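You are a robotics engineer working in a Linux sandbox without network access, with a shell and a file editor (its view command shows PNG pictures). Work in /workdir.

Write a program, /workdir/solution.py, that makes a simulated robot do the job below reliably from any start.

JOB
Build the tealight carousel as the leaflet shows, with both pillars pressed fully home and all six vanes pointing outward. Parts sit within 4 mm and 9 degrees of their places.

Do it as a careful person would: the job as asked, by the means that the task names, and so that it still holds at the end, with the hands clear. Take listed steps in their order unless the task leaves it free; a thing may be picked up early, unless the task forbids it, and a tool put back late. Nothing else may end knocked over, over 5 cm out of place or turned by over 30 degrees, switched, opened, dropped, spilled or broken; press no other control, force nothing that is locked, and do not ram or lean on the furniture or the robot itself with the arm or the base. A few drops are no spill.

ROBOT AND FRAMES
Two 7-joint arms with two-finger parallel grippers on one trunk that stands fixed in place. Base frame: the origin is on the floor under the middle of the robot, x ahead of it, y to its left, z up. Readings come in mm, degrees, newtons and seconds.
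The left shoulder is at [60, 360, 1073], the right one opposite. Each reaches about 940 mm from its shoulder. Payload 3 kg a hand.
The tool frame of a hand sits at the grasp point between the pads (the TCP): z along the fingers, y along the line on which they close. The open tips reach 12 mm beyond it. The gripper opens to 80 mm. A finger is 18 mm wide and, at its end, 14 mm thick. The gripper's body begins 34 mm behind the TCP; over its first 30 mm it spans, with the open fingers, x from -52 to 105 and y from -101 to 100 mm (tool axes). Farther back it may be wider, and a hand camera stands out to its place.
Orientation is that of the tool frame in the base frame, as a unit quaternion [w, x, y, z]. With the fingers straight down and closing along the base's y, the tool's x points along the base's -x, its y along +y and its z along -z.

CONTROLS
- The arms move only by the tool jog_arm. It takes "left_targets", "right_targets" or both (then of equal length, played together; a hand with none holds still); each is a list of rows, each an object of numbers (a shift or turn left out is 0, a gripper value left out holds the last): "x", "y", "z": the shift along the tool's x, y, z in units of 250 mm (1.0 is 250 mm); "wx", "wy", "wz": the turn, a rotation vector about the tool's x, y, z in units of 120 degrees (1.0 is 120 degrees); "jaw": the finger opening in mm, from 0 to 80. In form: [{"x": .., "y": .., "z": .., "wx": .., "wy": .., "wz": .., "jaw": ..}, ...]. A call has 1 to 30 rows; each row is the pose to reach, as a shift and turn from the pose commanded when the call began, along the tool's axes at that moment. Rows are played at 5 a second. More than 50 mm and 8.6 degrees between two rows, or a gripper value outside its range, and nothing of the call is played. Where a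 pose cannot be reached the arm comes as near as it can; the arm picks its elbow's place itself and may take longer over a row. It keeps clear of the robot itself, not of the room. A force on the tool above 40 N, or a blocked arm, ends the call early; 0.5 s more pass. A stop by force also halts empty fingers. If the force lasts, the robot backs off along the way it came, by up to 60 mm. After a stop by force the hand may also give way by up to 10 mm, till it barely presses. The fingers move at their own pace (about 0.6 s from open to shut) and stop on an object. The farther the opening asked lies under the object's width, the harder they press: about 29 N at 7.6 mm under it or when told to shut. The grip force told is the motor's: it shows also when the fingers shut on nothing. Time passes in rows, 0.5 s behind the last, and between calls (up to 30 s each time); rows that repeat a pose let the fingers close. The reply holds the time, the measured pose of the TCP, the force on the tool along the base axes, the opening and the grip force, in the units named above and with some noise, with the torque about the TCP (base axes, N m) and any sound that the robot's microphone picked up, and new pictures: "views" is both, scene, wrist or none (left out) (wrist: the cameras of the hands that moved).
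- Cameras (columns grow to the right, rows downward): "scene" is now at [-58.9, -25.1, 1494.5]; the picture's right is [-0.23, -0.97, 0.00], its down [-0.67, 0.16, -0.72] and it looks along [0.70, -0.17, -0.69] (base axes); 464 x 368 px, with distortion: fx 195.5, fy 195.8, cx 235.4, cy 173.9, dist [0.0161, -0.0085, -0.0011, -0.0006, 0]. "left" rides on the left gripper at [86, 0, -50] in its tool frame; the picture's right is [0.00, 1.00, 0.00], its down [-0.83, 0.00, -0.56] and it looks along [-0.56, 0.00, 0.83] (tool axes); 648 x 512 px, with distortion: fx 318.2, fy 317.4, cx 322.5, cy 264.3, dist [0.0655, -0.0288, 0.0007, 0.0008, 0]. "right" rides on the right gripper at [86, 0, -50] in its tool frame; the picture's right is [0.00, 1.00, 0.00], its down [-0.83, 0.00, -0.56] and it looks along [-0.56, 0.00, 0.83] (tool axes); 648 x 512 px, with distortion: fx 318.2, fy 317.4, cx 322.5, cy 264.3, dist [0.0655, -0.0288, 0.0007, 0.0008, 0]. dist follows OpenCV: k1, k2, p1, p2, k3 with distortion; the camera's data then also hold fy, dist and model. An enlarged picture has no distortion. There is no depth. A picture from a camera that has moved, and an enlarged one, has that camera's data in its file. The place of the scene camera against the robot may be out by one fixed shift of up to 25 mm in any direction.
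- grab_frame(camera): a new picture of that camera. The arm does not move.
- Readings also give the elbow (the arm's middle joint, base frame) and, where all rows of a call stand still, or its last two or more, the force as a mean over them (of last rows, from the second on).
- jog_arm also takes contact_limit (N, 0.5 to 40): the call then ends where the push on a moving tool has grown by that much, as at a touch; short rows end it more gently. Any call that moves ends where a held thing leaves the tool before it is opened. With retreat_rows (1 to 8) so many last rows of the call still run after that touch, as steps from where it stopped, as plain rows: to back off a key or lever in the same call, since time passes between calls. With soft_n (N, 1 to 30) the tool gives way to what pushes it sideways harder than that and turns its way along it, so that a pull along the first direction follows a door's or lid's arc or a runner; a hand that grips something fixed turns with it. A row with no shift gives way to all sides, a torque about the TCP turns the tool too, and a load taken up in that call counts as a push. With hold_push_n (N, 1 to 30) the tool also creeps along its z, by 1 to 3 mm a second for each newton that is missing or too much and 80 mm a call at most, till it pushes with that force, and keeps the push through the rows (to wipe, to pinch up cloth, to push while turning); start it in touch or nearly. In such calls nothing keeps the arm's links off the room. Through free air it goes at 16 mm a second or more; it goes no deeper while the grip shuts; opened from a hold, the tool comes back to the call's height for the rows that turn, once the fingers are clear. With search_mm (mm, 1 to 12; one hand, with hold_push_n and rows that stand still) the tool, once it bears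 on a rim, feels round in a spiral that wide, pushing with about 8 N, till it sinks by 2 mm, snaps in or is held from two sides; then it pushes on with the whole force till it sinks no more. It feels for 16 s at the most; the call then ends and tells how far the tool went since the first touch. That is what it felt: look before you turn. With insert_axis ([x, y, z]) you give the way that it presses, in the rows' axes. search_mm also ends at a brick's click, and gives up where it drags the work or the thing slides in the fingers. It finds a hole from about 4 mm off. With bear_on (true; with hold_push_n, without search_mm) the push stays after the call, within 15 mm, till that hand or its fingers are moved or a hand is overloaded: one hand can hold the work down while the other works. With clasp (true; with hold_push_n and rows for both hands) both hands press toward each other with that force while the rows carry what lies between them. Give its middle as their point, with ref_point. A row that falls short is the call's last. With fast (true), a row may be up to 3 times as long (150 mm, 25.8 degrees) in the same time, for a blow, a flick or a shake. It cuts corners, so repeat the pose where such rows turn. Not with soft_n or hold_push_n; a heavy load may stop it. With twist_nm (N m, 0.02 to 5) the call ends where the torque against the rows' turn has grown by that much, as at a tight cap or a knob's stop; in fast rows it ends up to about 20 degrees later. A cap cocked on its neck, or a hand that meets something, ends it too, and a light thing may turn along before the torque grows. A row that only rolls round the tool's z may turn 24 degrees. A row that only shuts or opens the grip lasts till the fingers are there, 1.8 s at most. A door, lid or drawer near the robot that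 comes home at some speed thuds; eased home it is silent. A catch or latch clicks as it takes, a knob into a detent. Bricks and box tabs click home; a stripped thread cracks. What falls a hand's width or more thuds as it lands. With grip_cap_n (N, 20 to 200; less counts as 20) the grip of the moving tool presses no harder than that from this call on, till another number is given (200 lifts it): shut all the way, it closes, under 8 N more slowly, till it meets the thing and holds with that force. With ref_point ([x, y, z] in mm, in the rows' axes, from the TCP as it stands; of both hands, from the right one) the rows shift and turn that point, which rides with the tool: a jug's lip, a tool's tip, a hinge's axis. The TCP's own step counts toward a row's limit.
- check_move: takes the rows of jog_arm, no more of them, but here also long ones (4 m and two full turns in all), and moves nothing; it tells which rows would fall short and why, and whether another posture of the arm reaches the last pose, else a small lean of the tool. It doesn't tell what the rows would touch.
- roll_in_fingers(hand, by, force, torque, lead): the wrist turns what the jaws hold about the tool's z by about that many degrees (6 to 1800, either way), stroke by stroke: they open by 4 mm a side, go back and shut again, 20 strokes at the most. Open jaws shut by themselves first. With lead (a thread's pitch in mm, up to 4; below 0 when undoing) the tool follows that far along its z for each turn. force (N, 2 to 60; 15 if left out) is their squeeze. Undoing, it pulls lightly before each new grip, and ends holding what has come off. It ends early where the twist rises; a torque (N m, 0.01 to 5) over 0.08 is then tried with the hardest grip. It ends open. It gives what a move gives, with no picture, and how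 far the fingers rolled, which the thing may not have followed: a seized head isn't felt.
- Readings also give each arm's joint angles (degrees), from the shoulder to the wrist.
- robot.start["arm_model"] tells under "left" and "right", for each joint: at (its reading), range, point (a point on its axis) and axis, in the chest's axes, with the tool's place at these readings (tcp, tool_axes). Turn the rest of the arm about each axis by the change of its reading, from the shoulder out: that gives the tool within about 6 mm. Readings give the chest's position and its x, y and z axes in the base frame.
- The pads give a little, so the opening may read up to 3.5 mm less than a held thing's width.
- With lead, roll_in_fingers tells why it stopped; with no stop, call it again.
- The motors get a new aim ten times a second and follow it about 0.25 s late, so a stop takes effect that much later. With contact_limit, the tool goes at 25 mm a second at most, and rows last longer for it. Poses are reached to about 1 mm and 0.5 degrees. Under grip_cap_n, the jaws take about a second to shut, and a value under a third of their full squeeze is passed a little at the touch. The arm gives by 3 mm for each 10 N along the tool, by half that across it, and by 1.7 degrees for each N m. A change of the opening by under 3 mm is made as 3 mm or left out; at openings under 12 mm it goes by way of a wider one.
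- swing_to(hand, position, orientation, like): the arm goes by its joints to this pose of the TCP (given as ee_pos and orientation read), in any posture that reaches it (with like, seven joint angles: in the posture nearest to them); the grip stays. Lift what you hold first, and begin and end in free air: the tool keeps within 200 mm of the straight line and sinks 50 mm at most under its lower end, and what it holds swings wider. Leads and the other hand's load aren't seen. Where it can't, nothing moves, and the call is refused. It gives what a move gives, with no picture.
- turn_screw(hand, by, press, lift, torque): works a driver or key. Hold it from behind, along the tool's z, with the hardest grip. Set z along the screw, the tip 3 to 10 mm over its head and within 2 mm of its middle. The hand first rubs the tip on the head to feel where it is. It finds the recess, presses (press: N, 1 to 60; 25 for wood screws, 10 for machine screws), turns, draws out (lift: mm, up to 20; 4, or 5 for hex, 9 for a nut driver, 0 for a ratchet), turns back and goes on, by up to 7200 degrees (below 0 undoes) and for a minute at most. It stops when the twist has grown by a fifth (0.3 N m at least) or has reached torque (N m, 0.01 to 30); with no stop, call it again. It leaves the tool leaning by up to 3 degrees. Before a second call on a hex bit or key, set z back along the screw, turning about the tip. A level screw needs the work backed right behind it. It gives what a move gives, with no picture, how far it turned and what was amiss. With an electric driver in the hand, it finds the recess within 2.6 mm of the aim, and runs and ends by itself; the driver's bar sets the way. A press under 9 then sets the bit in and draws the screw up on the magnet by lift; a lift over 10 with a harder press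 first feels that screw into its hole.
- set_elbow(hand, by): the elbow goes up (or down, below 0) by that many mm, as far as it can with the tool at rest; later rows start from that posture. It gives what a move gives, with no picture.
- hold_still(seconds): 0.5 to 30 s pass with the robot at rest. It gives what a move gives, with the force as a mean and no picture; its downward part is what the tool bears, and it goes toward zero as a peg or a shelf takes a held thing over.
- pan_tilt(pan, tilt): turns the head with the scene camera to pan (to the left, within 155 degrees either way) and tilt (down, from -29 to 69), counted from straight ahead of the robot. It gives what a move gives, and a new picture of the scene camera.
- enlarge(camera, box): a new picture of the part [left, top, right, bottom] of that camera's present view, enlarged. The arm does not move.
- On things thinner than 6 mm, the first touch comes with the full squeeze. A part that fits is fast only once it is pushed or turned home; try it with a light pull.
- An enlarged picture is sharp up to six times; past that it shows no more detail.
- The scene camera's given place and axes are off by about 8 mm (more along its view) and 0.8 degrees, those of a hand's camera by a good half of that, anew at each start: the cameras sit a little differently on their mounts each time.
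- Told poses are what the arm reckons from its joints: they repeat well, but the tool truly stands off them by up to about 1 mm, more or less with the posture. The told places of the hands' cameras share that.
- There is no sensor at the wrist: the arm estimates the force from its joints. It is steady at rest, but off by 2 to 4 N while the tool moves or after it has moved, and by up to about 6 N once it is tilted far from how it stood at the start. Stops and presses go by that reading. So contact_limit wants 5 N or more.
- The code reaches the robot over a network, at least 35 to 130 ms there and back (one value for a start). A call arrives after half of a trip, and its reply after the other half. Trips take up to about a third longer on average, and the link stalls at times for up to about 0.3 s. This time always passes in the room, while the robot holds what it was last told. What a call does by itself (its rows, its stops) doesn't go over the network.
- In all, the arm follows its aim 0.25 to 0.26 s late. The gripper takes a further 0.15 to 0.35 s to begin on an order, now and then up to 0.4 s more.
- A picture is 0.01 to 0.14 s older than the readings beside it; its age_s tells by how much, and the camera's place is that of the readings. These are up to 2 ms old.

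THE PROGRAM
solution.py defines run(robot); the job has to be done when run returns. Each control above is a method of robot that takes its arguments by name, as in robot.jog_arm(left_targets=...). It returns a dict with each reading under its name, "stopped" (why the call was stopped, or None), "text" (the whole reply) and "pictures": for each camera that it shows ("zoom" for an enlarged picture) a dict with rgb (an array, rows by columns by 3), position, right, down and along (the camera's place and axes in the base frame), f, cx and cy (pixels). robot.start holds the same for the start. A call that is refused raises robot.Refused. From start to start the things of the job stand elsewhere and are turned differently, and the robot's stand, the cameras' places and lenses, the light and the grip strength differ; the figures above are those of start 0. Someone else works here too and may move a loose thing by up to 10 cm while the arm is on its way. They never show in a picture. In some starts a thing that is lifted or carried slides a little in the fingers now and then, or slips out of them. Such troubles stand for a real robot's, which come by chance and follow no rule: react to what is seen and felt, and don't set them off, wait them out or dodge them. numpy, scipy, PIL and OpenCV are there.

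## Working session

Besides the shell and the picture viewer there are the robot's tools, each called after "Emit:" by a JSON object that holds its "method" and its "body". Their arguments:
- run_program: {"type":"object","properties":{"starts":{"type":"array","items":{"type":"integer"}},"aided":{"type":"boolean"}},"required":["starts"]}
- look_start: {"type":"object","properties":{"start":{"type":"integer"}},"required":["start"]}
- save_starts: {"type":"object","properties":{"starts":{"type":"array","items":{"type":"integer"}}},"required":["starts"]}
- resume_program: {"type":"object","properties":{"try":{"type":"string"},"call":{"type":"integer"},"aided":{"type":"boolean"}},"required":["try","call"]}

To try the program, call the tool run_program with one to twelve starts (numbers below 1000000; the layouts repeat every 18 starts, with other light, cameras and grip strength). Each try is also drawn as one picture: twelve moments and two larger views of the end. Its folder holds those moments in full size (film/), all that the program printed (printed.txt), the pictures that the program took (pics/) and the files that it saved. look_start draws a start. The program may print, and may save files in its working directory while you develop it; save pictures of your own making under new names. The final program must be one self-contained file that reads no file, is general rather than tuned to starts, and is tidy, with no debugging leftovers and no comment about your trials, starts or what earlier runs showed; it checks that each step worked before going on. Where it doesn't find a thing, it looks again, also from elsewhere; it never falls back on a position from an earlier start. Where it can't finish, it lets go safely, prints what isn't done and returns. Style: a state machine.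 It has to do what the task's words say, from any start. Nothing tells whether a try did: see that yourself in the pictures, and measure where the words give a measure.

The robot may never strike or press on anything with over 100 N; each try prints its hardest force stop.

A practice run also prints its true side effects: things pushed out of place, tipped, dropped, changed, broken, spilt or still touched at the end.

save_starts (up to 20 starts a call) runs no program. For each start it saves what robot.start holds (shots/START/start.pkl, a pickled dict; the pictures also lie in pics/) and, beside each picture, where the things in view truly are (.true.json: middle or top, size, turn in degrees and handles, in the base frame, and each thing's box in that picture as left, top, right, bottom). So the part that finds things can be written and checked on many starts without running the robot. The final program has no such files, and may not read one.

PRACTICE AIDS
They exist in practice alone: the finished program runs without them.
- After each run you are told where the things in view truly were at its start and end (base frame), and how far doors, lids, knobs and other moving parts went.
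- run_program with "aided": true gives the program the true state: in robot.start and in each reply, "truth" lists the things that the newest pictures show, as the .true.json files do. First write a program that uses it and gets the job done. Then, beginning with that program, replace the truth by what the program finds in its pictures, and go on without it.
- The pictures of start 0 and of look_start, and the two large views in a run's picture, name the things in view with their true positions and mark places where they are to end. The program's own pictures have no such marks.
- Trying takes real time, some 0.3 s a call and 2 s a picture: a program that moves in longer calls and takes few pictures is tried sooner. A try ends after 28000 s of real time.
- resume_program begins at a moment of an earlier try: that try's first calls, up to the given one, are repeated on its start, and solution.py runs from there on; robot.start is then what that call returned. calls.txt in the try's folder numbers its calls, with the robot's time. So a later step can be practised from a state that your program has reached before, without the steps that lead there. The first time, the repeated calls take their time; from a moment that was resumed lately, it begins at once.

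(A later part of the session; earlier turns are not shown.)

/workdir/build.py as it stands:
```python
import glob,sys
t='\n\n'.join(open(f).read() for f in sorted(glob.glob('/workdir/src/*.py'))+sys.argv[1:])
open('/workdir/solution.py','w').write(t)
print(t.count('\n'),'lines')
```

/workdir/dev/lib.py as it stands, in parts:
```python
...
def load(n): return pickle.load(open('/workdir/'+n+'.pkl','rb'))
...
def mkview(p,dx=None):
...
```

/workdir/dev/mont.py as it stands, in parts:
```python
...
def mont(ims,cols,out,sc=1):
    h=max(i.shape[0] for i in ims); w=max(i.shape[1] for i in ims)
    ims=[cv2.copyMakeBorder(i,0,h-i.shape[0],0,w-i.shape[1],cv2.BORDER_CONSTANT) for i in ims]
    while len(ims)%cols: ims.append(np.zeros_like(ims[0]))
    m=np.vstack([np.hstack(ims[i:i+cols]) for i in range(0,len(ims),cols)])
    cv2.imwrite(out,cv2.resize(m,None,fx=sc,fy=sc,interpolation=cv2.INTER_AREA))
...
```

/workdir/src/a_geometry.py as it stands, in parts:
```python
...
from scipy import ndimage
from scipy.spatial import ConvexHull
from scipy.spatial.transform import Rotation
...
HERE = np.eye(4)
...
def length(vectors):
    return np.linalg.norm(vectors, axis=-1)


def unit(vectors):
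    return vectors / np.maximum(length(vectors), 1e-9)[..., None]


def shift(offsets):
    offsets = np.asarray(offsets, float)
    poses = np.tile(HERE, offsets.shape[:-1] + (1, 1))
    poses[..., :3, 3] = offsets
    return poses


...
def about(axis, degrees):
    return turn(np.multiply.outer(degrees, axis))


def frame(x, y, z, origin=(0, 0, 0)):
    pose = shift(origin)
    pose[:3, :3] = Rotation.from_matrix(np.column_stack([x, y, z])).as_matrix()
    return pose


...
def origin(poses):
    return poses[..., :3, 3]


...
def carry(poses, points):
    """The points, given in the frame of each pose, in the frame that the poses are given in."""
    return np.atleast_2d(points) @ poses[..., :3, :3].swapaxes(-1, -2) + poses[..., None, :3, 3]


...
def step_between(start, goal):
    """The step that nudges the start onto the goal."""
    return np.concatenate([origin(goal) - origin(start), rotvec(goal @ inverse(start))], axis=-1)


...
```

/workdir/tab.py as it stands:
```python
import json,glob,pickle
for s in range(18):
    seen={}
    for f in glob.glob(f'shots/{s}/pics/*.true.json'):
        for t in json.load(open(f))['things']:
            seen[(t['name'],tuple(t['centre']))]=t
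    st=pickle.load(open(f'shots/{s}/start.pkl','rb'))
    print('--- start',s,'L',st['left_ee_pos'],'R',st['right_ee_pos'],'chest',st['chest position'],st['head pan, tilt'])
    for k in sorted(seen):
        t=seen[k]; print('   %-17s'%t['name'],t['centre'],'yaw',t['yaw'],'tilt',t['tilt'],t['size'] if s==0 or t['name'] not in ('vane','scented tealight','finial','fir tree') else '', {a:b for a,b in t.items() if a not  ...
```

```bash
cd /workdir && ls pics runs/002_start1 runs/003_start0 runs/008_start0 runs/009_start0 runs/005_start0 | tr '\n' ' '; cat dev/mont.py; python3 tab.py | sed -n '120,400p' | grep -E "start|turntable|vane|base|beam"
```

```text
pics: l0.png l00.png l1.png l2.png m.png m0.png m1.png  runs/002_start1: pics  runs/003_start0: a0.pkl a1.pkl a2.pkl a3.pkl a4.pkl a5.pkl b0.pkl b1.pkl b2.pkl c0.pkl c1.pkl c2.pkl calls.txt film film.png pics printed.txt s.pkl solution.py  runs/005_start0: calls.txt film film.png fing0.pkl fing1.pkl fing2.pkl fing3.pkl fing4.pkl fing5.pkl fing6.pkl fing7.pkl hand0.pkl hand1.pkl hand2.pkl hand3.pkl hand4.pkl hand5.pkl hand6.pkl hand7.pkl hub0.pkl hub1.pkl hub2.pkl hub3.pkl hub4.pkl hub5.pkl hub6.pkl hub7.pkl hub8.pkl own0.pkl own1.pkl own2.pkl own3.pkl own4.pkl own5.pkl own6.pkl own7.pkl pics printed.txt solution.py wide.pkl  runs/008_start0: calls.txt film film.png p_above.pkl p_above2.pkl p_in.pkl p_pre.pkl pics pil0_0.pkl pil0_1.pkl pil0_2.pkl pil1_0.pkl pil1_1.pkl pil1_2.pkl printed.txt solution.py tt0.pkl tt1.pkl tt2.pkl tt3.pkl v_held.pkl v_pre.pkl vane0_0.pkl vane1_0.pkl vane2_0.pkl vane_t.pkl vane_u.pkl  runs/009_start0: calls.txt film film.png p_above.pkl p_above2.pkl p_in.pkl p_in2.pkl p_in3.pkl p_pre.pkl pics pil0_0.pkl pil0_1.pkl pil0_2.pkl pil1_0.pkl pil1_1.pkl pil1_2.pkl printed.txt solution.py import sys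,pickle,cv2,numpy as np
def mont(ims,cols,out,sc=1):
    h=max(i.shape[0] for i in ims); w=max(i.shape[1] for i in ims)
    ims=[cv2.copyMakeBorder(i,0,h-i.shape[0],0,w-i.shape[1],cv2.BORDER_CONSTANT) for i in ims]
    while len(ims)%cols: ims.append(np.zeros_like(ims[0]))
    m=np.vstack([np.hstack(ims[i:i+cols]) for i in range(0,len(ims),cols)])
    cv2.imwrite(out,cv2.resize(m,None,fx=sc,fy=sc,interpolation=cv2.INTER_AREA))
if __name__=='__main__':
    d=sys.argv[1]; cols=int(sys.argv[2]); sc=float(sys.argv[3]); ims=[]
    for n in sys.argv[4:]:
        if n.endswith('.png') or n.endswith('.jpg'): im=cv2.imread(d+'/'+n)
        else: im=pickle.load(open(f'{d}/{n}.pkl','rb'))['rgb'][::-1,::-1,::-1].copy()
        cv2.putText(im,n[-24:],(5,20),0,0.6,(0,255,255),2); ims.append(im)
    mont(ims,cols,'pics/m.png',sc)
--- start 7 L [407.1, 52.1, 1088.2] R [459.3, -390.2, 1030.4] chest [-0.1, 0.1, 1073.1] [-16.0, 35.6]
   carousel base     [814.0, -245.0, 755.0] yaw -90.0 tilt 0 [198.0, 198.0, 30.0] 
   cross beam        [580.0, -223.0, 745.0] yaw -87.0 tilt 0 [172.0, 22.0, 10.0] 
   turntable         [865.0, -25.0, 848.0] yaw -90.0 tilt 0 [87.0, 87.0, 210.0] 
   vane              [620.0, -453.0, 764.0] yaw -90.0 tilt 4  
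   vane              [672.0, -453.0, 764.0] yaw -90.0 tilt 4  
   vane              [724.0, -453.0, 764.0] yaw -90.0 tilt 3  
   vane              [774.0, -522.0, 750.0] yaw -109.0 tilt 83  
--- start 8 L [484.9, 16.9, 1046.6] R [494.3, -474.8, 1046.3] chest [-0.0, -0.1, 1073.1] [-6.5, 36.4]
   carousel base     [822.0, -254.0, 755.0] yaw -92.0 tilt 0 [198.0, 198.0, 30.0] 
   cross beam        [573.0, -239.0, 745.0] yaw 91.0 tilt 0 [172.0, 22.0, 10.0] 
   turntable         [865.0, -25.0, 848.0] yaw -90.0 tilt 0 [87.0, 87.0, 210.0] 
   vane              [582.0, -455.0, 757.0] yaw 38.0 tilt 23  
   vane              [599.0, -196.0, 746.0] yaw 80.0 tilt 30  
   vane              [672.0, -453.0, 764.0] yaw -90.0 tilt 4  
   vane              [776.0, -453.0, 764.0] yaw -90.0 tilt 3  
--- start 9 L [479.0, 77.5, 992.9] R [444.8, -343.2, 1028.6] chest [0.0, -0.1, 1073.3] [-9.3, 43.5]
   carousel base     [773.0, -239.0, 755.0] yaw -86.0 tilt 0 [198.0, 198.0, 30.0] 
   cross beam        [587.0, -206.0, 745.0] yaw -94.0 tilt 0 [172.0, 22.0, 10.0] 
   turntable         [869.0, -110.0, 833.0] yaw -31.0 tilt 29 [87.0, 87.0, 210.0] 
   vane              [562.0, -321.0, 750.0] yaw 74.0 tilt 83  
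   vane              [672.0, -453.0, 764.0] yaw -90.0 tilt 4  
   vane              [776.0, -453.0, 764.0] yaw -90.0 tilt 3  
   vane              [830.0, -583.0, 750.0] yaw -35.0 tilt 83  
--- start 10 L [485.1, -18.6, 1015.9] R [508.7, -453.1, 1036.2] chest [0.1, -0.1, 1073.1] [-8.7, 46.9]
   carousel base     [800.0, -245.0, 755.0] yaw -90.0 tilt 0 [198.0, 198.0, 30.0] 
   cross beam        [638.0, -236.0, 745.0] yaw -101.0 tilt 0 [172.0, 22.0, 10.0] 
   turntable         [931.0, 49.0, 845.0] yaw 15.0 tilt 0 [87.0, 87.0, 210.0] 
   vane              [618.0, -572.0, 750.0] yaw -119.0 tilt 83  
   vane              [672.0, -453.0, 764.0] yaw -90.0 tilt 4  
   vane              [724.0, -453.0, 764.0] yaw -90.0 tilt 3  
   vane              [776.0, -453.0, 764.0] yaw -90.0 tilt 3  
--- start 11 L [678.6, 52.7, 1048.2] R [393.8, -415.4, 1086.5] chest [-0.0, 0.2, 1073.2] [-13.7, 42.3]
   carousel base     [800.0, -245.0, 755.0] yaw -90.0 tilt 0 [198.0, 198.0, 30.0] 
   cross beam        [600.0, -245.0, 745.0] yaw -90.0 tilt 0 [172.0, 22.0, 10.0] 
   turntable         [865.0, -25.0, 848.0] yaw -90.0 tilt 0 [87.0, 87.0, 210.0] 
   vane              [602.0, -505.0, 750.0] yaw -108.0 tilt 83  
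   vane              [724.0, -453.0, 764.0] yaw -90.0 tilt 3  
   vane              [756.0, -579.0, 750.0] yaw 3.0 tilt 83  
   vane              [776.0, -453.0, 764.0] yaw -90.0 tilt 3  
--- start 12 L [432.4, 555.3, 1067.9] R [420.4, -389.6, 1016.5] chest [0.1, 0.1, 1073.0] [-2.1, 44.2]
   carousel base     [823.0, -162.0, 755.0] yaw -90.0 tilt 0 [198.0, 198.0, 30.0] 
   cross beam        [589.0, -196.0, 745.0] yaw -85.0 tilt 0 [172.0, 22.0, 10.0] 
   turntable         [930.0, 140.0, 833.0] yaw -100.0 tilt 29 [87.0, 87.0, 210.0] 
   vane              [571.0, -281.0, 750.0] yaw 74.0 tilt 83  
   vane              [620.0, -403.0, 764.0] yaw -90.0 tilt 4  
   vane              [672.0, -403.0, 764.0] yaw -90.0 tilt 4  
   vane              [724.0, -403.0, 764.0] yaw -90.0 tilt 3  
--- start 13 L [633.9, 39.2, 1088.1] R [512.7, -348.4, 1050.6] chest [0.0, 0.0, 1073.0] [-16.7, 44.8]
   carousel base     [818.0, -218.0, 755.0] yaw -96.0 tilt 0 [198.0, 198.0, 30.0] 
   cross beam        [604.0, -240.0, 745.0] yaw -88.0 tilt 0 [172.0, 22.0, 10.0] 
   turntable         [898.0, 42.0, 845.0] yaw 147.0 tilt 0 [87.0, 87.0, 210.0] 
   vane              [629.0, -326.0, 750.0] yaw -171.0 tilt 83  
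   vane              [672.0, -453.0, 764.0] yaw -90.0 tilt 4  
   vane              [724.0, -453.0, 764.0] yaw -90.0 tilt 3  
   vane              [776.0, -453.0, 764.0] yaw -90.0 tilt 3  
--- start 14 L [482.9, 47.1, 1035.1] R [556.1, -422.8, 1020.0] chest [0.2, 0.0, 1073.0] [-10.7, 41.6]
   carousel base     [803.0, -246.0, 755.0] yaw -91.0 tilt 0 [198.0, 198.0, 30.0] 
   cross beam        [628.0, -239.0, 745.0] yaw -78.0 tilt 0 [172.0, 22.0, 10.0] 
   turntable         [865.0, -25.0, 848.0] yaw -90.0 tilt 0 [87.0, 87.0, 210.0] 
   vane              [620.0, -454.0, 764.0] yaw -90.0 tilt 4  
   vane              [672.0, -454.0, 764.0] yaw -90.0 tilt 4  
   vane              [724.0, -454.0, 764.0] yaw -90.0 tilt 3  
   vane              [819.0, -526.0, 750.0] yaw -101.0 tilt 83  
--- start 15 L [439.3, 539.5, 1005.5] R [482.3, -477.4, 1013.1] chest [0.0, 0.0, 1073.0] [-15.1, 35.8]
   carousel base     [808.0, -218.0, 755.0] yaw -88.0 tilt 0 [198.0, 198.0, 30.0] 
   cross beam        [603.0, -166.0, 745.0] yaw -88.0 tilt 0 [172.0, 22.0, 10.0] 
   turntable         [879.0, 115.0, 845.0] yaw -70.0 tilt 0 [87.0, 87.0, 210.0] 
   vane              [561.0, -156.0, 750.0] yaw 63.0 tilt 83  
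   vane              [577.0, -266.0, 750.0] yaw 59.0 tilt 83  
   vane              [608.0, -482.0, 750.0] yaw 67.0 tilt 83  
   vane              [658.0, -440.0, 750.0] yaw -105.0 tilt 83  
--- start 16 L [482.8, 53.3, 1037.2] R [454.8, -323.0, 1069.9] chest [-0.0, 0.0, 1073.0] [-13.7, 42.4]
   carousel base     [806.0, -274.0, 755.0] yaw -89.0 tilt 0 [198.0, 198.0, 30.0] 
   cross beam        [588.0, -254.0, 745.0] yaw -84.0 tilt 0 [172.0, 22.0, 10.0] 
   turntable         [865.0, -25.0, 848.0] yaw -90.0 tilt 0 [87.0, 87.0, 210.0] 
   vane              [565.0, -324.0, 750.0] yaw 86.0 tilt 83  
   vane              [611.0, -492.0, 750.0] yaw 100.0 tilt 83  
   vane              [674.0, -220.0, 750.0] yaw 69.0 tilt 83  
   vane              [776.0, -454.0, 764.0] yaw -90.0 tilt 3  
--- start 17 L [563.6, 7.9, 1081.9] R [365.0, -368.5, 1019.3] chest [-0.1, -0.1, 1073.1] [-14.7, 44.6]
   carousel base     [800.0, -245.0, 755.0] yaw -90.0 tilt 0 [198.0, 198.0, 30.0] 
   cross beam        [584.0, -208.0, 745.0] yaw -95.0 tilt 0 [172.0, 22.0, 10.0] 
   turntable         [790.0, 60.0, 845.0] yaw -49.0 tilt 0 [87.0, 87.0, 210.0] 
   vane              [582.0, -362.0, 750.0] yaw 82.0 tilt 83  
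   vane              [672.0, -453.0, 764.0] yaw -90.0 tilt 4  
   vane              [712.0, -369.0, 750.0] yaw 163.0 tilt 83  
   vane              [724.0, -453.0, 764.0] yaw -90.0 tilt 3  
```

```bash
cd /workdir && cat > dev/v1.py <<'E'
exec(open('/workdir/dev/lib.py').read())
ims=[]
for s,i in ((8,0),(8,1),(8,2),(8,5),(8,6),(8,3)):
    v=mkview(f'surv/{s}/s{i}'); ims.append(np.clip(v.rgb[::-1,::-1,::-1]*1.2,0,255).astype('u1'))
mont(ims,3,'pics/m.png',1)
E
python3 dev/v1.py
```

```text
(no output)
```

View /workdir/pics/m.png

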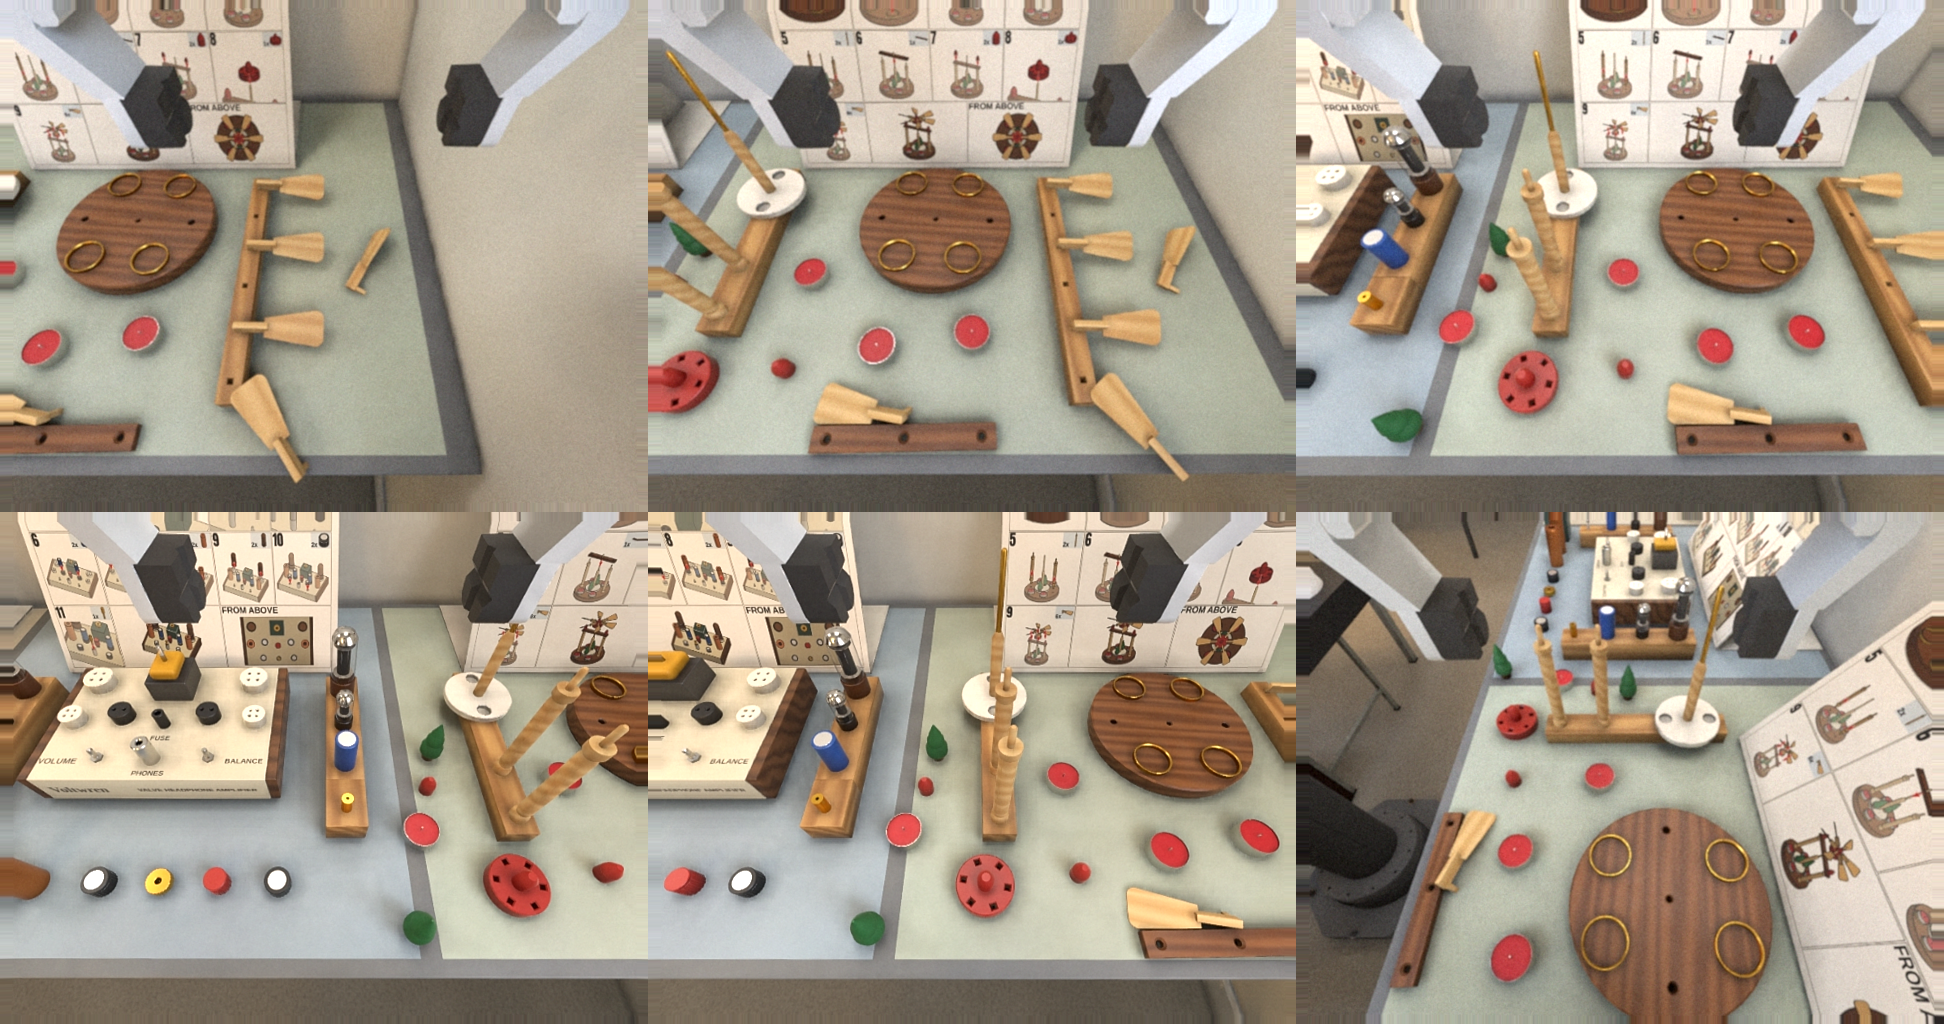

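```bash
cd /workdir && python3 -c "
import pickle
s=pickle.load(open('shots/0/start.pkl','rb'))
print([k for k in s]); 
for h in('left','right'):
  for k,v in s['arm_model'][h].items(): print(h,k,v)
print({k:(v if k!='rgb' else v.shape) for k,v in s['pictures']['right'].items()})
print(s['text'][:1500])
"; tail -5 runs/009_start0/calls.txt | cut -c1-400; cat runs/009_start0/printed.txt | tail -30 | cut -c1-600
```

```text
['stopped', 'text', 't', 'left_ee_pos', 'left_orientation', 'left_ft_force', 'left_torque', 'left_width', 'left_gripper_force', 'left_joint angles', 'left_elbow', 'right_ee_pos', 'right_orientation', 'right_ft_force', 'right_torque', 'right_width', 'right_gripper_force', 'right_joint angles', 'right_elbow', 'chest position', 'chest axes', 'head pan, tilt', 'pictures', 'arm_model']
left at [29.69, -5.24, 4.42, 128.94, 0.49, 56.32, 33.73]
left range [[-164.0, 164.0], [-99.0, 99.0], [-164.0, 164.0], [6.0, 174.0], [-164.0, 164.0], [-33.0, 179.0], [-209.0, 119.0]]
left point [[60.0, 360.0, 0.0], [60.0, 360.0, 0.0], [34.9, 374.3, 314.7], [103.0, 328.2, 322.2], [406.0, 124.4, 177.6], [406.0, 124.4, 177.6], [479.0, 75.4, 70.6]]
left axis [[0.0, 0.0, -1.0], [0.4953, 0.8687, 0.0], [0.0793, -0.0452, -0.9958], [0.5605, 0.8282, 0.007], [-0.691, 0.463, 0.5551], [0.5565, 0.8308, -0.0001], [0.0006, -0.0002, 1.0]]
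left slides [False, False, False, False, False, False, False]
left tcp [479.0, 75.4, -29.4]
left tool_axes [[-1.0, 0.0015, 0.0006], [0.0015, 1.0, 0.0002], [-0.0006, 0.0002, -1.0]]
right at [0.66, -13.18, 2.2, 139.95, 0.61, 53.26, 2.44]
right range [[-164.0, 164.0], [-99.0, 99.0], [-164.0, 164.0], [6.0, 174.0], [-164.0, 164.0], [-33.0, 179.0], [-209.0, 119.0]]
right point [[60.0, -360.0, 0.0], [60.0, -360.0, 0.0], [-12.1, -360.8, 307.7], [68.2, -356.7, 326.5], [424.8, -340.7, 162.7], [424.8, -340.7, 162.7], [512.6, -337.0, 55.6]]
right axis [[0.0, 0.0, 1.0], [-0.0115, 0.9999, 0.0], [-0.2281, -0.0026, 0.9736], [-0.0489, 0.9988, -0.0088], [0.8003, 0.0339, -0.5987], [-0.0425, 0.9991, -0.0002], [-0.0006, -0.0002, -1.0]]
right slides [False, False, False, False, False, False, False]
right tcp [512.6, -337.0, -44.4]
right tool_axes [[-1.0, 0.0, 0.0006], [0.0, 1.0, -0.0002], [-0.0006, -0.0002, -1.0]]
{'position': array([ 425.6, -336.6, 1078.4]), 'right': array([ 1.e-03,  1.e+00, -5.e-04]), 'down': array([ 8.280e-01, -6.000e-04,  5.607e-01]), 'along': array([ 0.5607, -0.001 , -0.828 ]), 'f': 318.2, 'cx': 322.5, 'cy': 264.3, 'fy': 317.4, 'dist': array([ 0.0655, -0.0288,  0.0007,  0.0008,  0.    ]), 'model': 'radial', 'age_s': 0.028, 'rgb': (512, 648, 3)}
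t: 0.0
left_ee_pos: [478.9, 75.3, 1043.6]
left_orientation: [0.0, 0.001, 1.0, 0.0]
left_ft_force: [0.0, 0.0, 0.0]
left_torque: [0.0, 0.0, 0.0]
left_width: 80.0
left_gripper_force: 0.0
left_joint angles: [29.7, -5.2, 4.4, 128.9, 0.5, 56.3, 33.7]
left_elbow: [102.9, 328.0, 1394.9]
right_ee_pos: [512.4, -337.0, 1028.6]
right_orientation: [0.0, 0.0, 1.0, 0.0]
right_ft_force: [0.0, 0.0, 0.0]
right_torque: [0.0, 0.0, 0.0]
right_width: 80.0
right_gripper_force: 0.1
right_joint angles: [0.7, -13.2, 2.2, 140.0, 0.6, 53.3, 2.4]
right_elbow: [67.9, -357.0, 1398.9]
chest position: [0.1, 0.0, 1073.1]
chest axes: [[1.0, -0.0004, 0.0], [0.0004, 1.0, 0.0], [0.0, 0.0, 1.0]]
head pan, tilt: [-13.5, 43.6]
85 80.9 s jog_arm
86 82.9 s jog_arm
87 83.9 s hold_still
88 84.0 s enlarge
89 84.1 s enlarge
null [[0.0, 0.0, 0.0], [0.0, 0.0, 0.0], [0.0, 0.0, 0.0], [0.0, 0.0, 0.0], [0.0, 0.0, 0.0], [0.0, 0.0, 0.0]]
down [[-0.4, -0.2, 0.7], [-0.1, -0.1, 0.3], [-0.3, -0.2, 0.2], [-0.2, -0.1, 0.1], [0.0, -0.5, -0.1], [-0.1, -0.2, 0.8], [0.1, -0.1, 0.5], [0.0, -0.3, 0.0], [0.2, -0.3, -0.5], [-0.1, -0.5, 0.8]]
down3rows [[-0.3, -0.4, 0.1], [0.0, -0.3, 0.6], [-0.1, -0.3, 0.2], [0.0, -0.4, 0.7], [0.1, -0.4, 0.3], [0.2, -0.3, 0.1]]
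side [[0.2, -0.3, 0.1], [-0.6, 0.8, -0.1], [-0.5, 0.8, -0.1], [-0.6, 0.8, -0.1], [-0.6, 0.8, -0.1], [-0.3, 1.8, 0.0], [-0.3, 1.7, 0.0], [-0.3, 1.8, 0.0], [0.2, 2.8, 0.2], [0.1, 2.8, 0.2]]
limit [[-0.1, -0.3, 0.7], [-0.1, -0.3, 1.0], [0.1, -0.2, 0.2], [-0.6, -0.4, 0.6], [-0.5, -0.4, 0.7], [-0.1, -0.3, 0.8]]
grip 17.8 29.0
49.5 [689.3, -24.6, 929.9] [1.2, -0.3, 2.0] 17.8 28.6 None
63.6 [795.5, -326.2, 915.6] [0.0, 0.4, 0.2] 17.8 28.8 None
[795.4, -326.1, 912.9] [-0.5, -1.0, 2.0]  
[795.5, -326.2, 910.9] [-0.7, -1.4, 1.7]  
[795.4, -326.1, 909.5] [-0.9, -0.7, 0.9]  
[795.4, -325.9, 907.5] [-0.2, -0.5, 0.9]  
[795.4, -326.0, 905.1] [-0.9, -0.7, 0.4]  
[795.5, -325.9, 903.3] [0.2, -0.3, -0.1]  
[795.6, -325.8, 902.3] [0.0, -0.6, 1.6]  
[795.8, -325.8, 901.3] [0.0, -0.4, 3.0]  
[796.3, -325.8, 900.8] [0.5, 0.0, 4.7]  
[795.5, -325.8, 896.0] [0.5, -1.7, 2.9]  
[795.6, -325.8, 895.5] [0.1, -1.7, 4.6]  
[796.1, -325.7, 894.9] [-0.1, -1.4, 7.1]  
[796.4, -325.7, 894.1] [-0.2, -1.3, 9.2]  
[796.2, -325.6, 893.7] [-0.2, -1.9, 10.9]  
[796.6, -325.4, 892.9] [-0.2, -1.8, 13.0]  
[796.8, -325.7, 889.2] [2.0, -1.4, 9.1]  
[797.1, -325.7, 889.2] [1.3, -1.8, 11.5]  
[797.6, -325.9, 888.9] [0.7, -0.6, 15.1]  
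['stopped', 'text', 't', 'chest position', 'chest axes', 'head pan, tilt', 'pictures']
grip 49.8 0.0
move right [ 796.1 -325.9 1000. ] err [-0.5 -0.7 -9.3] 0.6 None
```

```bash
cd /workdir && sed -i 's/^from scipy.spatial import ConvexHull$/from scipy.spatial import ConvexHull, cKDTree/' src/a_geometry.py && cat > src/e_arm.py <<'E'
# ---------------------------------------------------------------------------------------------------------------------
# Kinematics
# ---------------------------------------------------------------------------------------------------------------------

JOINT_MARGIN = 6.0


class Arm:
    """One arm. A posture is an array of its seven joint angles."""

    def __init__(self, model, chest):
        self.axes, self.points = unit(np.array(model["axis"]) @ chest[:3, :3].T), carry(chest, model["point"])
        self.zero, self.tool = np.array(model["at"]), chest @ frame(*model["tool_axes"], model["tcp"])
        low, high = np.array(model["range"]).T
        self.low, self.high = low + JOINT_MARGIN, high - JOINT_MARGIN
        self.twists = np.zeros((7, 4, 4))
        self.twists[:, :3, :3] = np.cross(np.eye(3), self.axes[:, None])
        self.twists[:, :3, 3] = np.cross(self.points, self.axes)
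        self.easy = np.array([0, 20, 0, 90, 0, 70, (low[6] + high[6]) / 2])
        self.spread = np.array([120, 120, 50, 120, 110, 110, 220.0])
        samples = self.easy + RANDOM.uniform(-1, 1, (60000, 7)) * (70, 60, 50, 75, 150, 105, 160)
        samples = samples[(samples > self.low).all(1) & (samples < self.high).all(1)]
        tools = self.forward(samples)
        useful = (tools[:, 0, 3] > 350) & (np.abs(tools[:, 2, 3] - 930) < 280) & (tools[:, 2, 2] < 0.7)
        self.samples = samples[useful]
        self.index = cKDTree(self.features(tools[useful], self.strain(self.samples)))

    @staticmethod
    def features(tools, strain):
        return np.column_stack([origin(tools) / 250, tools[:, :3, 0], tools[:, :3, 2], 0.5 * np.sqrt(strain)])

    def strain(self, postures):
        """How awkward each posture is: about 0.3 for an easy one, and 1 more next to a joint's limit."""
        room = np.minimum(postures - self.low, self.high - postures)
        return (np.square((postures - self.easy) / self.spread) + np.exp(-room / 8)).sum(-1)

    def links(self, postures):
        """How each link has moved from where the model tells it."""
        a = np.radians(postures - self.zero)[..., None, None]
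        moves = HERE + np.sin(a) * self.twists + (1 - np.cos(a)) * (self.twists @ self.twists)
        for i in range(1, 7):
            moves[..., i, :, :] = moves[..., i - 1, :, :] @ moves[..., i, :, :]
        return moves

    def forward(self, postures):
        return self.links(postures)[..., 6, :, :] @ self.tool

    def joints(self, moves):
        return (moves[..., :3, :3] @ self.points[..., None])[..., 0] + origin(moves)

    def balls(self, postures):
        """Centres and radii of balls that cover the arm from the shoulder to the wrist."""
        joints = self.joints(self.links(postures))
        chain = [(1, 3, 0.5, 80), (1, 3, 1, 80), (3, 4, 0.25, 85), (3, 4, 0.5, 80), (3, 4, 0.75, 85), (3, 4, 1, 80)]
        return (np.stack([joints[..., a, :] * (1 - k) + joints[..., b, :] * k for a, b, k, _ in chain], axis=-2),
                np.array([radius for *_, radius in chain]))

    def solve(self, tools, postures=None, rounds=16):
        """Postures for the tool poses and whether they reach them: easy ones, or those next to the postures given."""
        ease = postures is None
        if ease:
            postures = self.samples[self.index.query(self.features(tools, np.zeros(len(tools))), eps=0.3)[1]]
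        weights = np.array([1, 1, 1, 5, 5, 5.0])
        for i in range(rounds):
            moves = self.links(postures)
            now = moves[:, 6] @ self.tool
            error = step_between(now, tools) * weights
            axes = (moves[..., :3, :3] @ self.axes[..., None])[..., 0]
            levers = np.radians(np.cross(axes, origin(now)[:, None] - self.joints(moves)))
            slopes = np.concatenate([levers, axes], axis=-1) * weights
            relief = np.zeros_like(postures)
            if ease and i < rounds - 4:
                push = np.exp((postures - self.high) / 8) - np.exp((self.low - postures) / 8)
                relief = np.clip(-1500 * (postures - self.easy) / self.spread ** 2 - 40 * push, -12, 12)
            wanted = error * (150 / np.maximum(length(error), 150))[:, None] - (relief[:, None] @ slopes)[:, 0]
            damped = slopes.swapaxes(1, 2) @ slopes + 0.1 * np.eye(6)
            step = relief + (slopes @ np.linalg.solve(damped, wanted[..., None]))[..., 0]
            postures = np.clip(postures + step * (25 / np.maximum(np.abs(step).max(1), 25))[:, None], self.low, self.high)
        return postures, length(step_between(self.forward(postures), tools) * weights) < 1.0
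E
cat > dev/t9.py <<'E'
exec(open('/workdir/dev/lib.py').read())
st=load('shots/0/start'); chest=frame(*st['chest axes'],st['chest position'])
t=time.time(); A=Arm(st['arm_model']['right'],chest); print(time.time()-t,len(A.samples))
DOWN=frame(-X,Y,-Z)
rng=np.random.default_rng(1)
N=1000
T=shift(rng.uniform((560,-580,750),(900,100,1000),(N,3)))@about(Z,rng.uniform(-180,180,N))@about(Y,rng.uniform(0,90,N)*rng.uniform(0,1,N))@about(Z,rng.uniform(-180,180,N))@DOWN
t=time.time(); q,ok=A.solve(T); print(time.time()-t,ok.mean(),np.percentile(A.strain(q[ok]),[10,50,90]))
best=np.where(ok,A.strain(q),99); 
q2,ok2=A.solve(T,rounds=40); print(ok2.mean(),np.percentile(A.strain(q2[ok]),[10,50,90]))
anyok=ok.copy()
for k in range(12):
    s=A.samples[A.index.query(A.features(T,np.zeros(N)),k=[3*k+2])[1][:,0]]
    q3,ok3=A.solve(T,s,30); anyok|=ok3; best=np.minimum(best,np.where(ok3,A.strain(q3),99))
print(anyok.mean(),(best<1.5).mean(),(ok&(A.strain(q)<1.5)).mean(),((best<1.5)&~ok).mean(),(A.strain(q)-best>0.3)[ok].mean())
for x in(700,780,820,840,860,880,900):
  T=shift((x,-205,780))@about(Z,11)@about(Y,-np.array([0,10,20,30,45.]))@about(Z,180)@DOWN
  q,ok=A.solve(T); print(x,ok*1,A.strain(q),q[2].round())
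E
python3 dev/t9.py
```

```text
0.21308660507202148 13291
0.06698274612426758 0.687 [0.16 0.45 1.21]
0.685 [0.16 0.45 1.2 ]
0.747 0.67 0.652 0.01 0.011644832605531296
700 [1 1 1 1 0] [0.53 0.62 0.76 1.18 3.86] [   3.   42.    7.  113.  -32.    7. -152.]
780 [1 1 1 0 1] [0.56 0.59 0.69 2.82 2.52] [   6.   50.    6.   95.  -14.   16. -169.]
820 [1 1 1 1 1] [0.69 0.63 0.69 0.8  2.08] [   6.   56.    6.   83.  -11.   21. -172.]
840 [1 1 1 1 1] [0.9  0.68 0.71 0.81 1.48] [   7.   60.    6.   76.  -10.   25. -174.]
860 [0 1 1 1 1] [1.27 0.79 0.75 0.82 1.18] [   7.   64.    5.   68.   -8.   29. -176.]
880 [0 1 1 1 1] [2.56 1.32 0.83 0.86 1.11] [   8.   69.    5.   58.   -7.   33. -177.]
900 [0 0 1 1 1] [2.91 2.57 1.05 0.94 1.13] [   9.   77.    4.   43.   -4.   40. -179.]
```

```bash
cd /workdir && cat > dev/x1.py <<'E'
import pickle,time
DOWN=frame(-X,Y,-Z)
def told(r,h):
    w,x,y,z=r[h+'_orientation']; return frame(*Rotation.from_quat([x,y,z,w]).as_matrix().T,r[h+'_ee_pos'])
def quat(T): return np.roll(Rotation.from_matrix(T[:3,:3]).as_quat(),1).tolist()
def rows(a,b,n=None):
    s=step_between(HERE,inverse(a)@b); n=n or int(max(length(s[:3])/40,length(s[3:])/8))+1
    return [dict(zip(('x','y','z','wx','wy','wz'),(s*k/n/np.repeat([250,120],3)).tolist())) for k in list(range(1,n+1))+[n]]
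def run(robot):
    np.set_printoptions(precision=1,suppress=True,linewidth=200)
    r=robot.start; chest=frame(*r['chest axes'],r['chest position'])
    A={h:Arm(r['arm_model'][h],chest) for h in('left','right')}
    def swing(h,T,q):
        nonlocal r
        q0=np.array(r[h+'_joint angles']); t0=r['t']
        path=A[h].forward(np.linspace(q0,q,30)); p=origin(path); d=unit(p[-1]-p[0])
        dev=length(np.cross(p-p[0],d)).max(); sink=min(p[0,2],p[-1,2])-p[:,2].min()
        try: r=robot.swing_to(hand=h,position=origin(T).tolist(),orientation=quat(T),like=q.tolist())
        except robot.Refused as e: print('refused',dev,sink,q0,q,e); return
        print('swing dq %.0f dist %.0f dev %.0f sink %.0f dt %.1f'%(np.abs(q-q0).max(),length(p[-1]-p[0]),dev,sink,r['t']-t0),'q',q.round(),'off',np.array(r[h+'_joint angles'])-q,'err',step_between(T,told(r,h)),r['stopped'])
    T=shift((500,350,1100))@DOWN; swing('left',T,A['left'].solve(T[None])[0][0])
    rng=np.random.default_rng(0); n=0
    while n<12:
        T=shift(rng.uniform((560,-420,1050),(760,-100,1120)))@about(Z,rng.uniform(-180,180))@about(Y,rng.uniform(0,80))@about(Z,rng.uniform(-180,180))@DOWN
        q,ok=A['right'].solve(T[None])
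        if not ok[0] or A['right'].strain(q[0])>1.2 or A['right'].balls(q[0])[0][:,1].min()<-540: continue
        n+=1; swing('right',T,q[0])
        if n==1: print(r['text'])
        r=robot.hold_still(seconds=0.5); e=step_between(T,told(r,'right'))
        G=shift((0,0,-80))@T; p=np.array(r['right_joint angles'])[None]
        for k in range(1,5): p,_=A['right'].solve((shift((0,0,-20*k))@T)[None],p)
        r=robot.jog_arm(right_targets=rows(T,G)); print('   settled',e,'jog off',np.array(r['right_joint angles'])-p[0],'err',step_between(G,told(r,'right')),r['stopped'])
        r=robot.jog_arm(right_targets=rows(G,T))
    T=shift((640,-300,1040))@DOWN; swing('right',T,A['right'].solve(T[None])[0][0])
    for b in([0,0,648,512],[0,0,647,511],[100,100,424,356],[200,200,400,400],[200,200,260,300]):
        try:
            t=time.process_time(); z=robot.enlarge(camera='right',box=b); p=z['pictures']['zoom']; print(b,{k:(v if k!='rgb' else v.shape) for k,v in p.items()},z['t']); pickle.dump(p,open('z%d.pkl'%b[2],'wb'))
        except robot.Refused as e: print(e)
    p=robot.grab_frame(camera='right')['pictures']['right']; print({k:(v if k!='rgb' else v.shape) for k,v in p.items()}); pickle.dump(p,open('g.pkl','wb'))
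    # two hands facing each other at several angles
    C=np.array([620,-80,1060.])
    for name,R,L in [('90 crossed',about(X,-45.)@DOWN@about(Z,180.),about(X,45.)@DOWN@about(Z,90.)),('150',about(X,-75.)@DOWN@about(Z,-90.),about(X,75.)@DOWN@about(Z,90.)),('100 cams out',about(X,-50.)@DOWN@about(Z,90.),about(X,50.)@DOWN@about(Z,-90.))]:
        R=shift(C)@about(X,0.)@R; L=shift(C)@L
        if R[1,2]<0: R,L=shift(C)@about(Z,180.)@shift(-C)@R,shift(C)@about(Z,180.)@shift(-C)@L
        R=R@shift((0,0,-14))
        q,ok=A['right'].solve(R[None]); swing('right',R,q[0])
        L0=L@shift((0,0,-140)); q,ok=A['left'].solve(L0[None]); swing('left',L0,q[0])
        r=robot.jog_arm(left_targets=[{'jaw':20}],right_targets=[{'jaw':20}])
        c=robot.check_move(left_targets=rows(L0,L@shift((0,0,10)),15)); print(name,c['text'][:900],[k for k in c])
        r=robot.jog_arm(left_targets=rows(L0,L@shift((0,0,-14)),6),views='both'); print(step_between(L,told(r,'left')),r['stopped'],r['text'][:300])
        r=robot.jog_arm(left_targets=rows(told(r,'left'),L0))
        T=shift((550,200,1100))@DOWN; swing('left',T,A['left'].solve(T[None])[0][0])
E
python3 build.py dev/x1.py
```

```text
874 lines
```

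Emit:
{"method": "run_program", "body": {"starts": [0]}}

```text
start 0: the program crashed; ended at 94 s after 51 calls; force stops 1, the hardest at 40 N; side effects: none; picture: runs/010_start0/film.png
truly, at the start (base frame, mm): carousel base middle [802.0, -254.0, 755.0], turned -94.0 degrees; scented tealight middle [701.0, 109.0, 748.0], turned 33.0 degrees; scented tealight middle [748.0, 41.0, 748.0], turned 115.0 degrees; scented tealight middle [675.0, -94.0, 748.0], turned 69.0 degrees; scented tealight middle [593.0, -102.0, 748.0], turned 77.0 degrees; finial middle [647.0, -279.0, 753.0], turned 134.0 degrees; fir tree middle [688.0, 31.0, 772.0], turned -124.0 degrees; finial middle [659.0, -461.0, 753.0], turned 107.0 degrees; fir tree middle [854.0, 57.0, 772.0], turned 159.0 degrees; turntable middle [873.0, -137.0, 833.0], turned -87.0 degrees; cross beam middle [600.0, -245.0, 745.0], turned -90.0 degrees; rotor hub middle [615.0, 105.0, 760.0], turned -40.0 degrees; vane middle [648.0, -203.0, 750.0], turned 65.0 degrees; vane middle [724.0, -570.0, 750.0], turned -18.0 degrees; vane middle [724.0, -454.0, 764.0], turned -90.0 degrees; vane middle [776.0, -454.0, 764.0], turned -90.0 degrees
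truly, at the end (base frame, mm): carousel base middle [802.0, -254.0, 755.0], turned -94.0 degrees; scented tealight middle [701.0, 109.0, 748.0], turned 33.0 degrees; scented tealight middle [748.0, 41.0, 748.0], turned 115.0 degrees; scented tealight middle [675.0, -94.0, 748.0], turned 69.0 degrees; scented tealight middle [593.0, -102.0, 748.0], turned 77.0 degrees; finial middle [647.0, -279.0, 753.0], turned 134.0 degrees; fir tree middle [688.0, 31.0, 772.0], turned -124.0 degrees; finial middle [659.0, -461.0, 753.0], turned 107.0 degrees; fir tree middle [854.0, 57.0, 772.0], turned 159.0 degrees; turntable middle [873.0, -137.0, 833.0], turned -87.0 degrees; cross beam middle [600.0, -245.0, 745.0], turned -90.0 degrees; rotor hub middle [615.0, 105.0, 760.0], turned -40.0 degrees; vane middle [648.0, -203.0, 750.0], turned 65.0 degrees; vane middle [724.0, -570.0, 750.0], turned -18.0 degrees; vane middle [724.0, -454.0, 764.0], turned -90.0 degrees; vane middle [776.0, -454.0, 764.0], turned -90.0 degrees
0.   3.  -0.  -0.8  0.1  0.5] err [ 0.1 -0.2 -0.1  0.1 -0.  -0. ] None
   settled [ 0.1 -0.2 -0.1  0.1 -0.  -0. ] jog off [ 2.  -0.1 -2.4 -0.   1.  -0.1 -0.7] err [ 0.4 -0.   0.1  0.1 -0.  -0. ] None
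swing dq 45 dist 244 dev 19 sink 2 dt 1.9 q [   8.   47.    7.   50.   29.  120. -130.] off [-0.8 -0.   1.6  0.2 -0.9 -0.2  0.5] err [-0.3  0.5  0.2 -0.1  0.1 -0.1] None
   settled [-0.3  0.4  0.1 -0.   0.1 -0. ] jog off [-0.4  0.   0.8  0.2 -0.5 -0.1  0.3] err [-0.5  0.5 -0.5 -0.   0.1 -0. ] None
swing dq 159 dist 64 dev 30 sink 20 dt 4.5 q [ 33.   9.   4. 105. -39.  78.  30.] off [ 1.6  0.  -1.7 -0.   0.1  0.1 -0.1] err [-0.1  0.3 -0.1 -0.   0.  -0.1] None
   settled [-0.2  0.3  0.  -0.   0.  -0.1] jog off [-0.2  0.1  0.2  0.  -0.1  0.1  0.1] err [ 0.1 -0.2 -0.6 -0.   0.  -0.1] None
swing dq 51 dist 177 dev 7 sink 3 dt 2.0 q [10. 17. -0. 87. -5. 97. 80.] off [ 2.3 -0.2 -2.8  0.2  0.7 -0.3 -0.4] err [ 0.3 -0.2 -0.   0.  -0.2 -0. ] None
   settled [ 0.   0.   0.1  0.  -0.2  0.1] jog off [ 0.  -0.1 -0.1  0.1 -0.  -0.1 -0. ] err [ 0.3  0.2 -0.  -0.1 -0.1  0.1] None
swing dq 44 dist 141 dev 20 sink 0 dt 1.8 q [-13.  37.   3.  72.  40.  93.  41.] off [-1.5  0.1  2.2  0.1 -1.  -0.4  0.5] err [-0.   0.   0.3  0.1 -0.  -0.1] None
   settled [-0.  -0.2 -0.2  0.1  0.1  0. ] jog off [-0.1 -0.   0.   0.1  0.1 -0.   0. ] err [ 0.1  0.2 -0.6  0.1 -0.  -0.1] None
swing dq 229 dist 240 dev 39 sink 34 dt 6.1 q [  26.   16.    5.  103.  -37.   69. -188.] off [-0.4 -0.2  0.4  0.2 -0.5 -0.1  0. ] err [-0.1 -0.1  0.5 -0.1 -0.1  0.2] None
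   settled [-0.1 -0.2  0.3 -0.1 -0.2  0.1] jog off [-0.4  0.   0.4  0.1 -0.2 -0.1  0.2] err [ 0.2 -0.3 -0.3  0.2 -0.1 -0.1] None
swing dq 194 dist 171 dev 7 sink 2 dt 5.4 q [  5.   8.   1. 114.  -0.  59.   6.] off [ 4.2 -0.2 -4.4  0.3  0.9 -0.4 -0.7] err [-0.2  0.  -0.4  0.2 -0.2  0. ] None
Traceback (most recent call last):
  File "solution.py", line 859, in run
    t=time.process_time(); z=robot.enlarge(camera='right',box=b); p=z['pictures']['zoom']; print(b,{k:(v if k!='rgb' else v.shape) for k,v in p.items()},z['t']); pickle.dump(p,open('z%d.pkl'%b[2],'wb'))
                                                                                                                                                         ~^^^^^
KeyError: 't'
```

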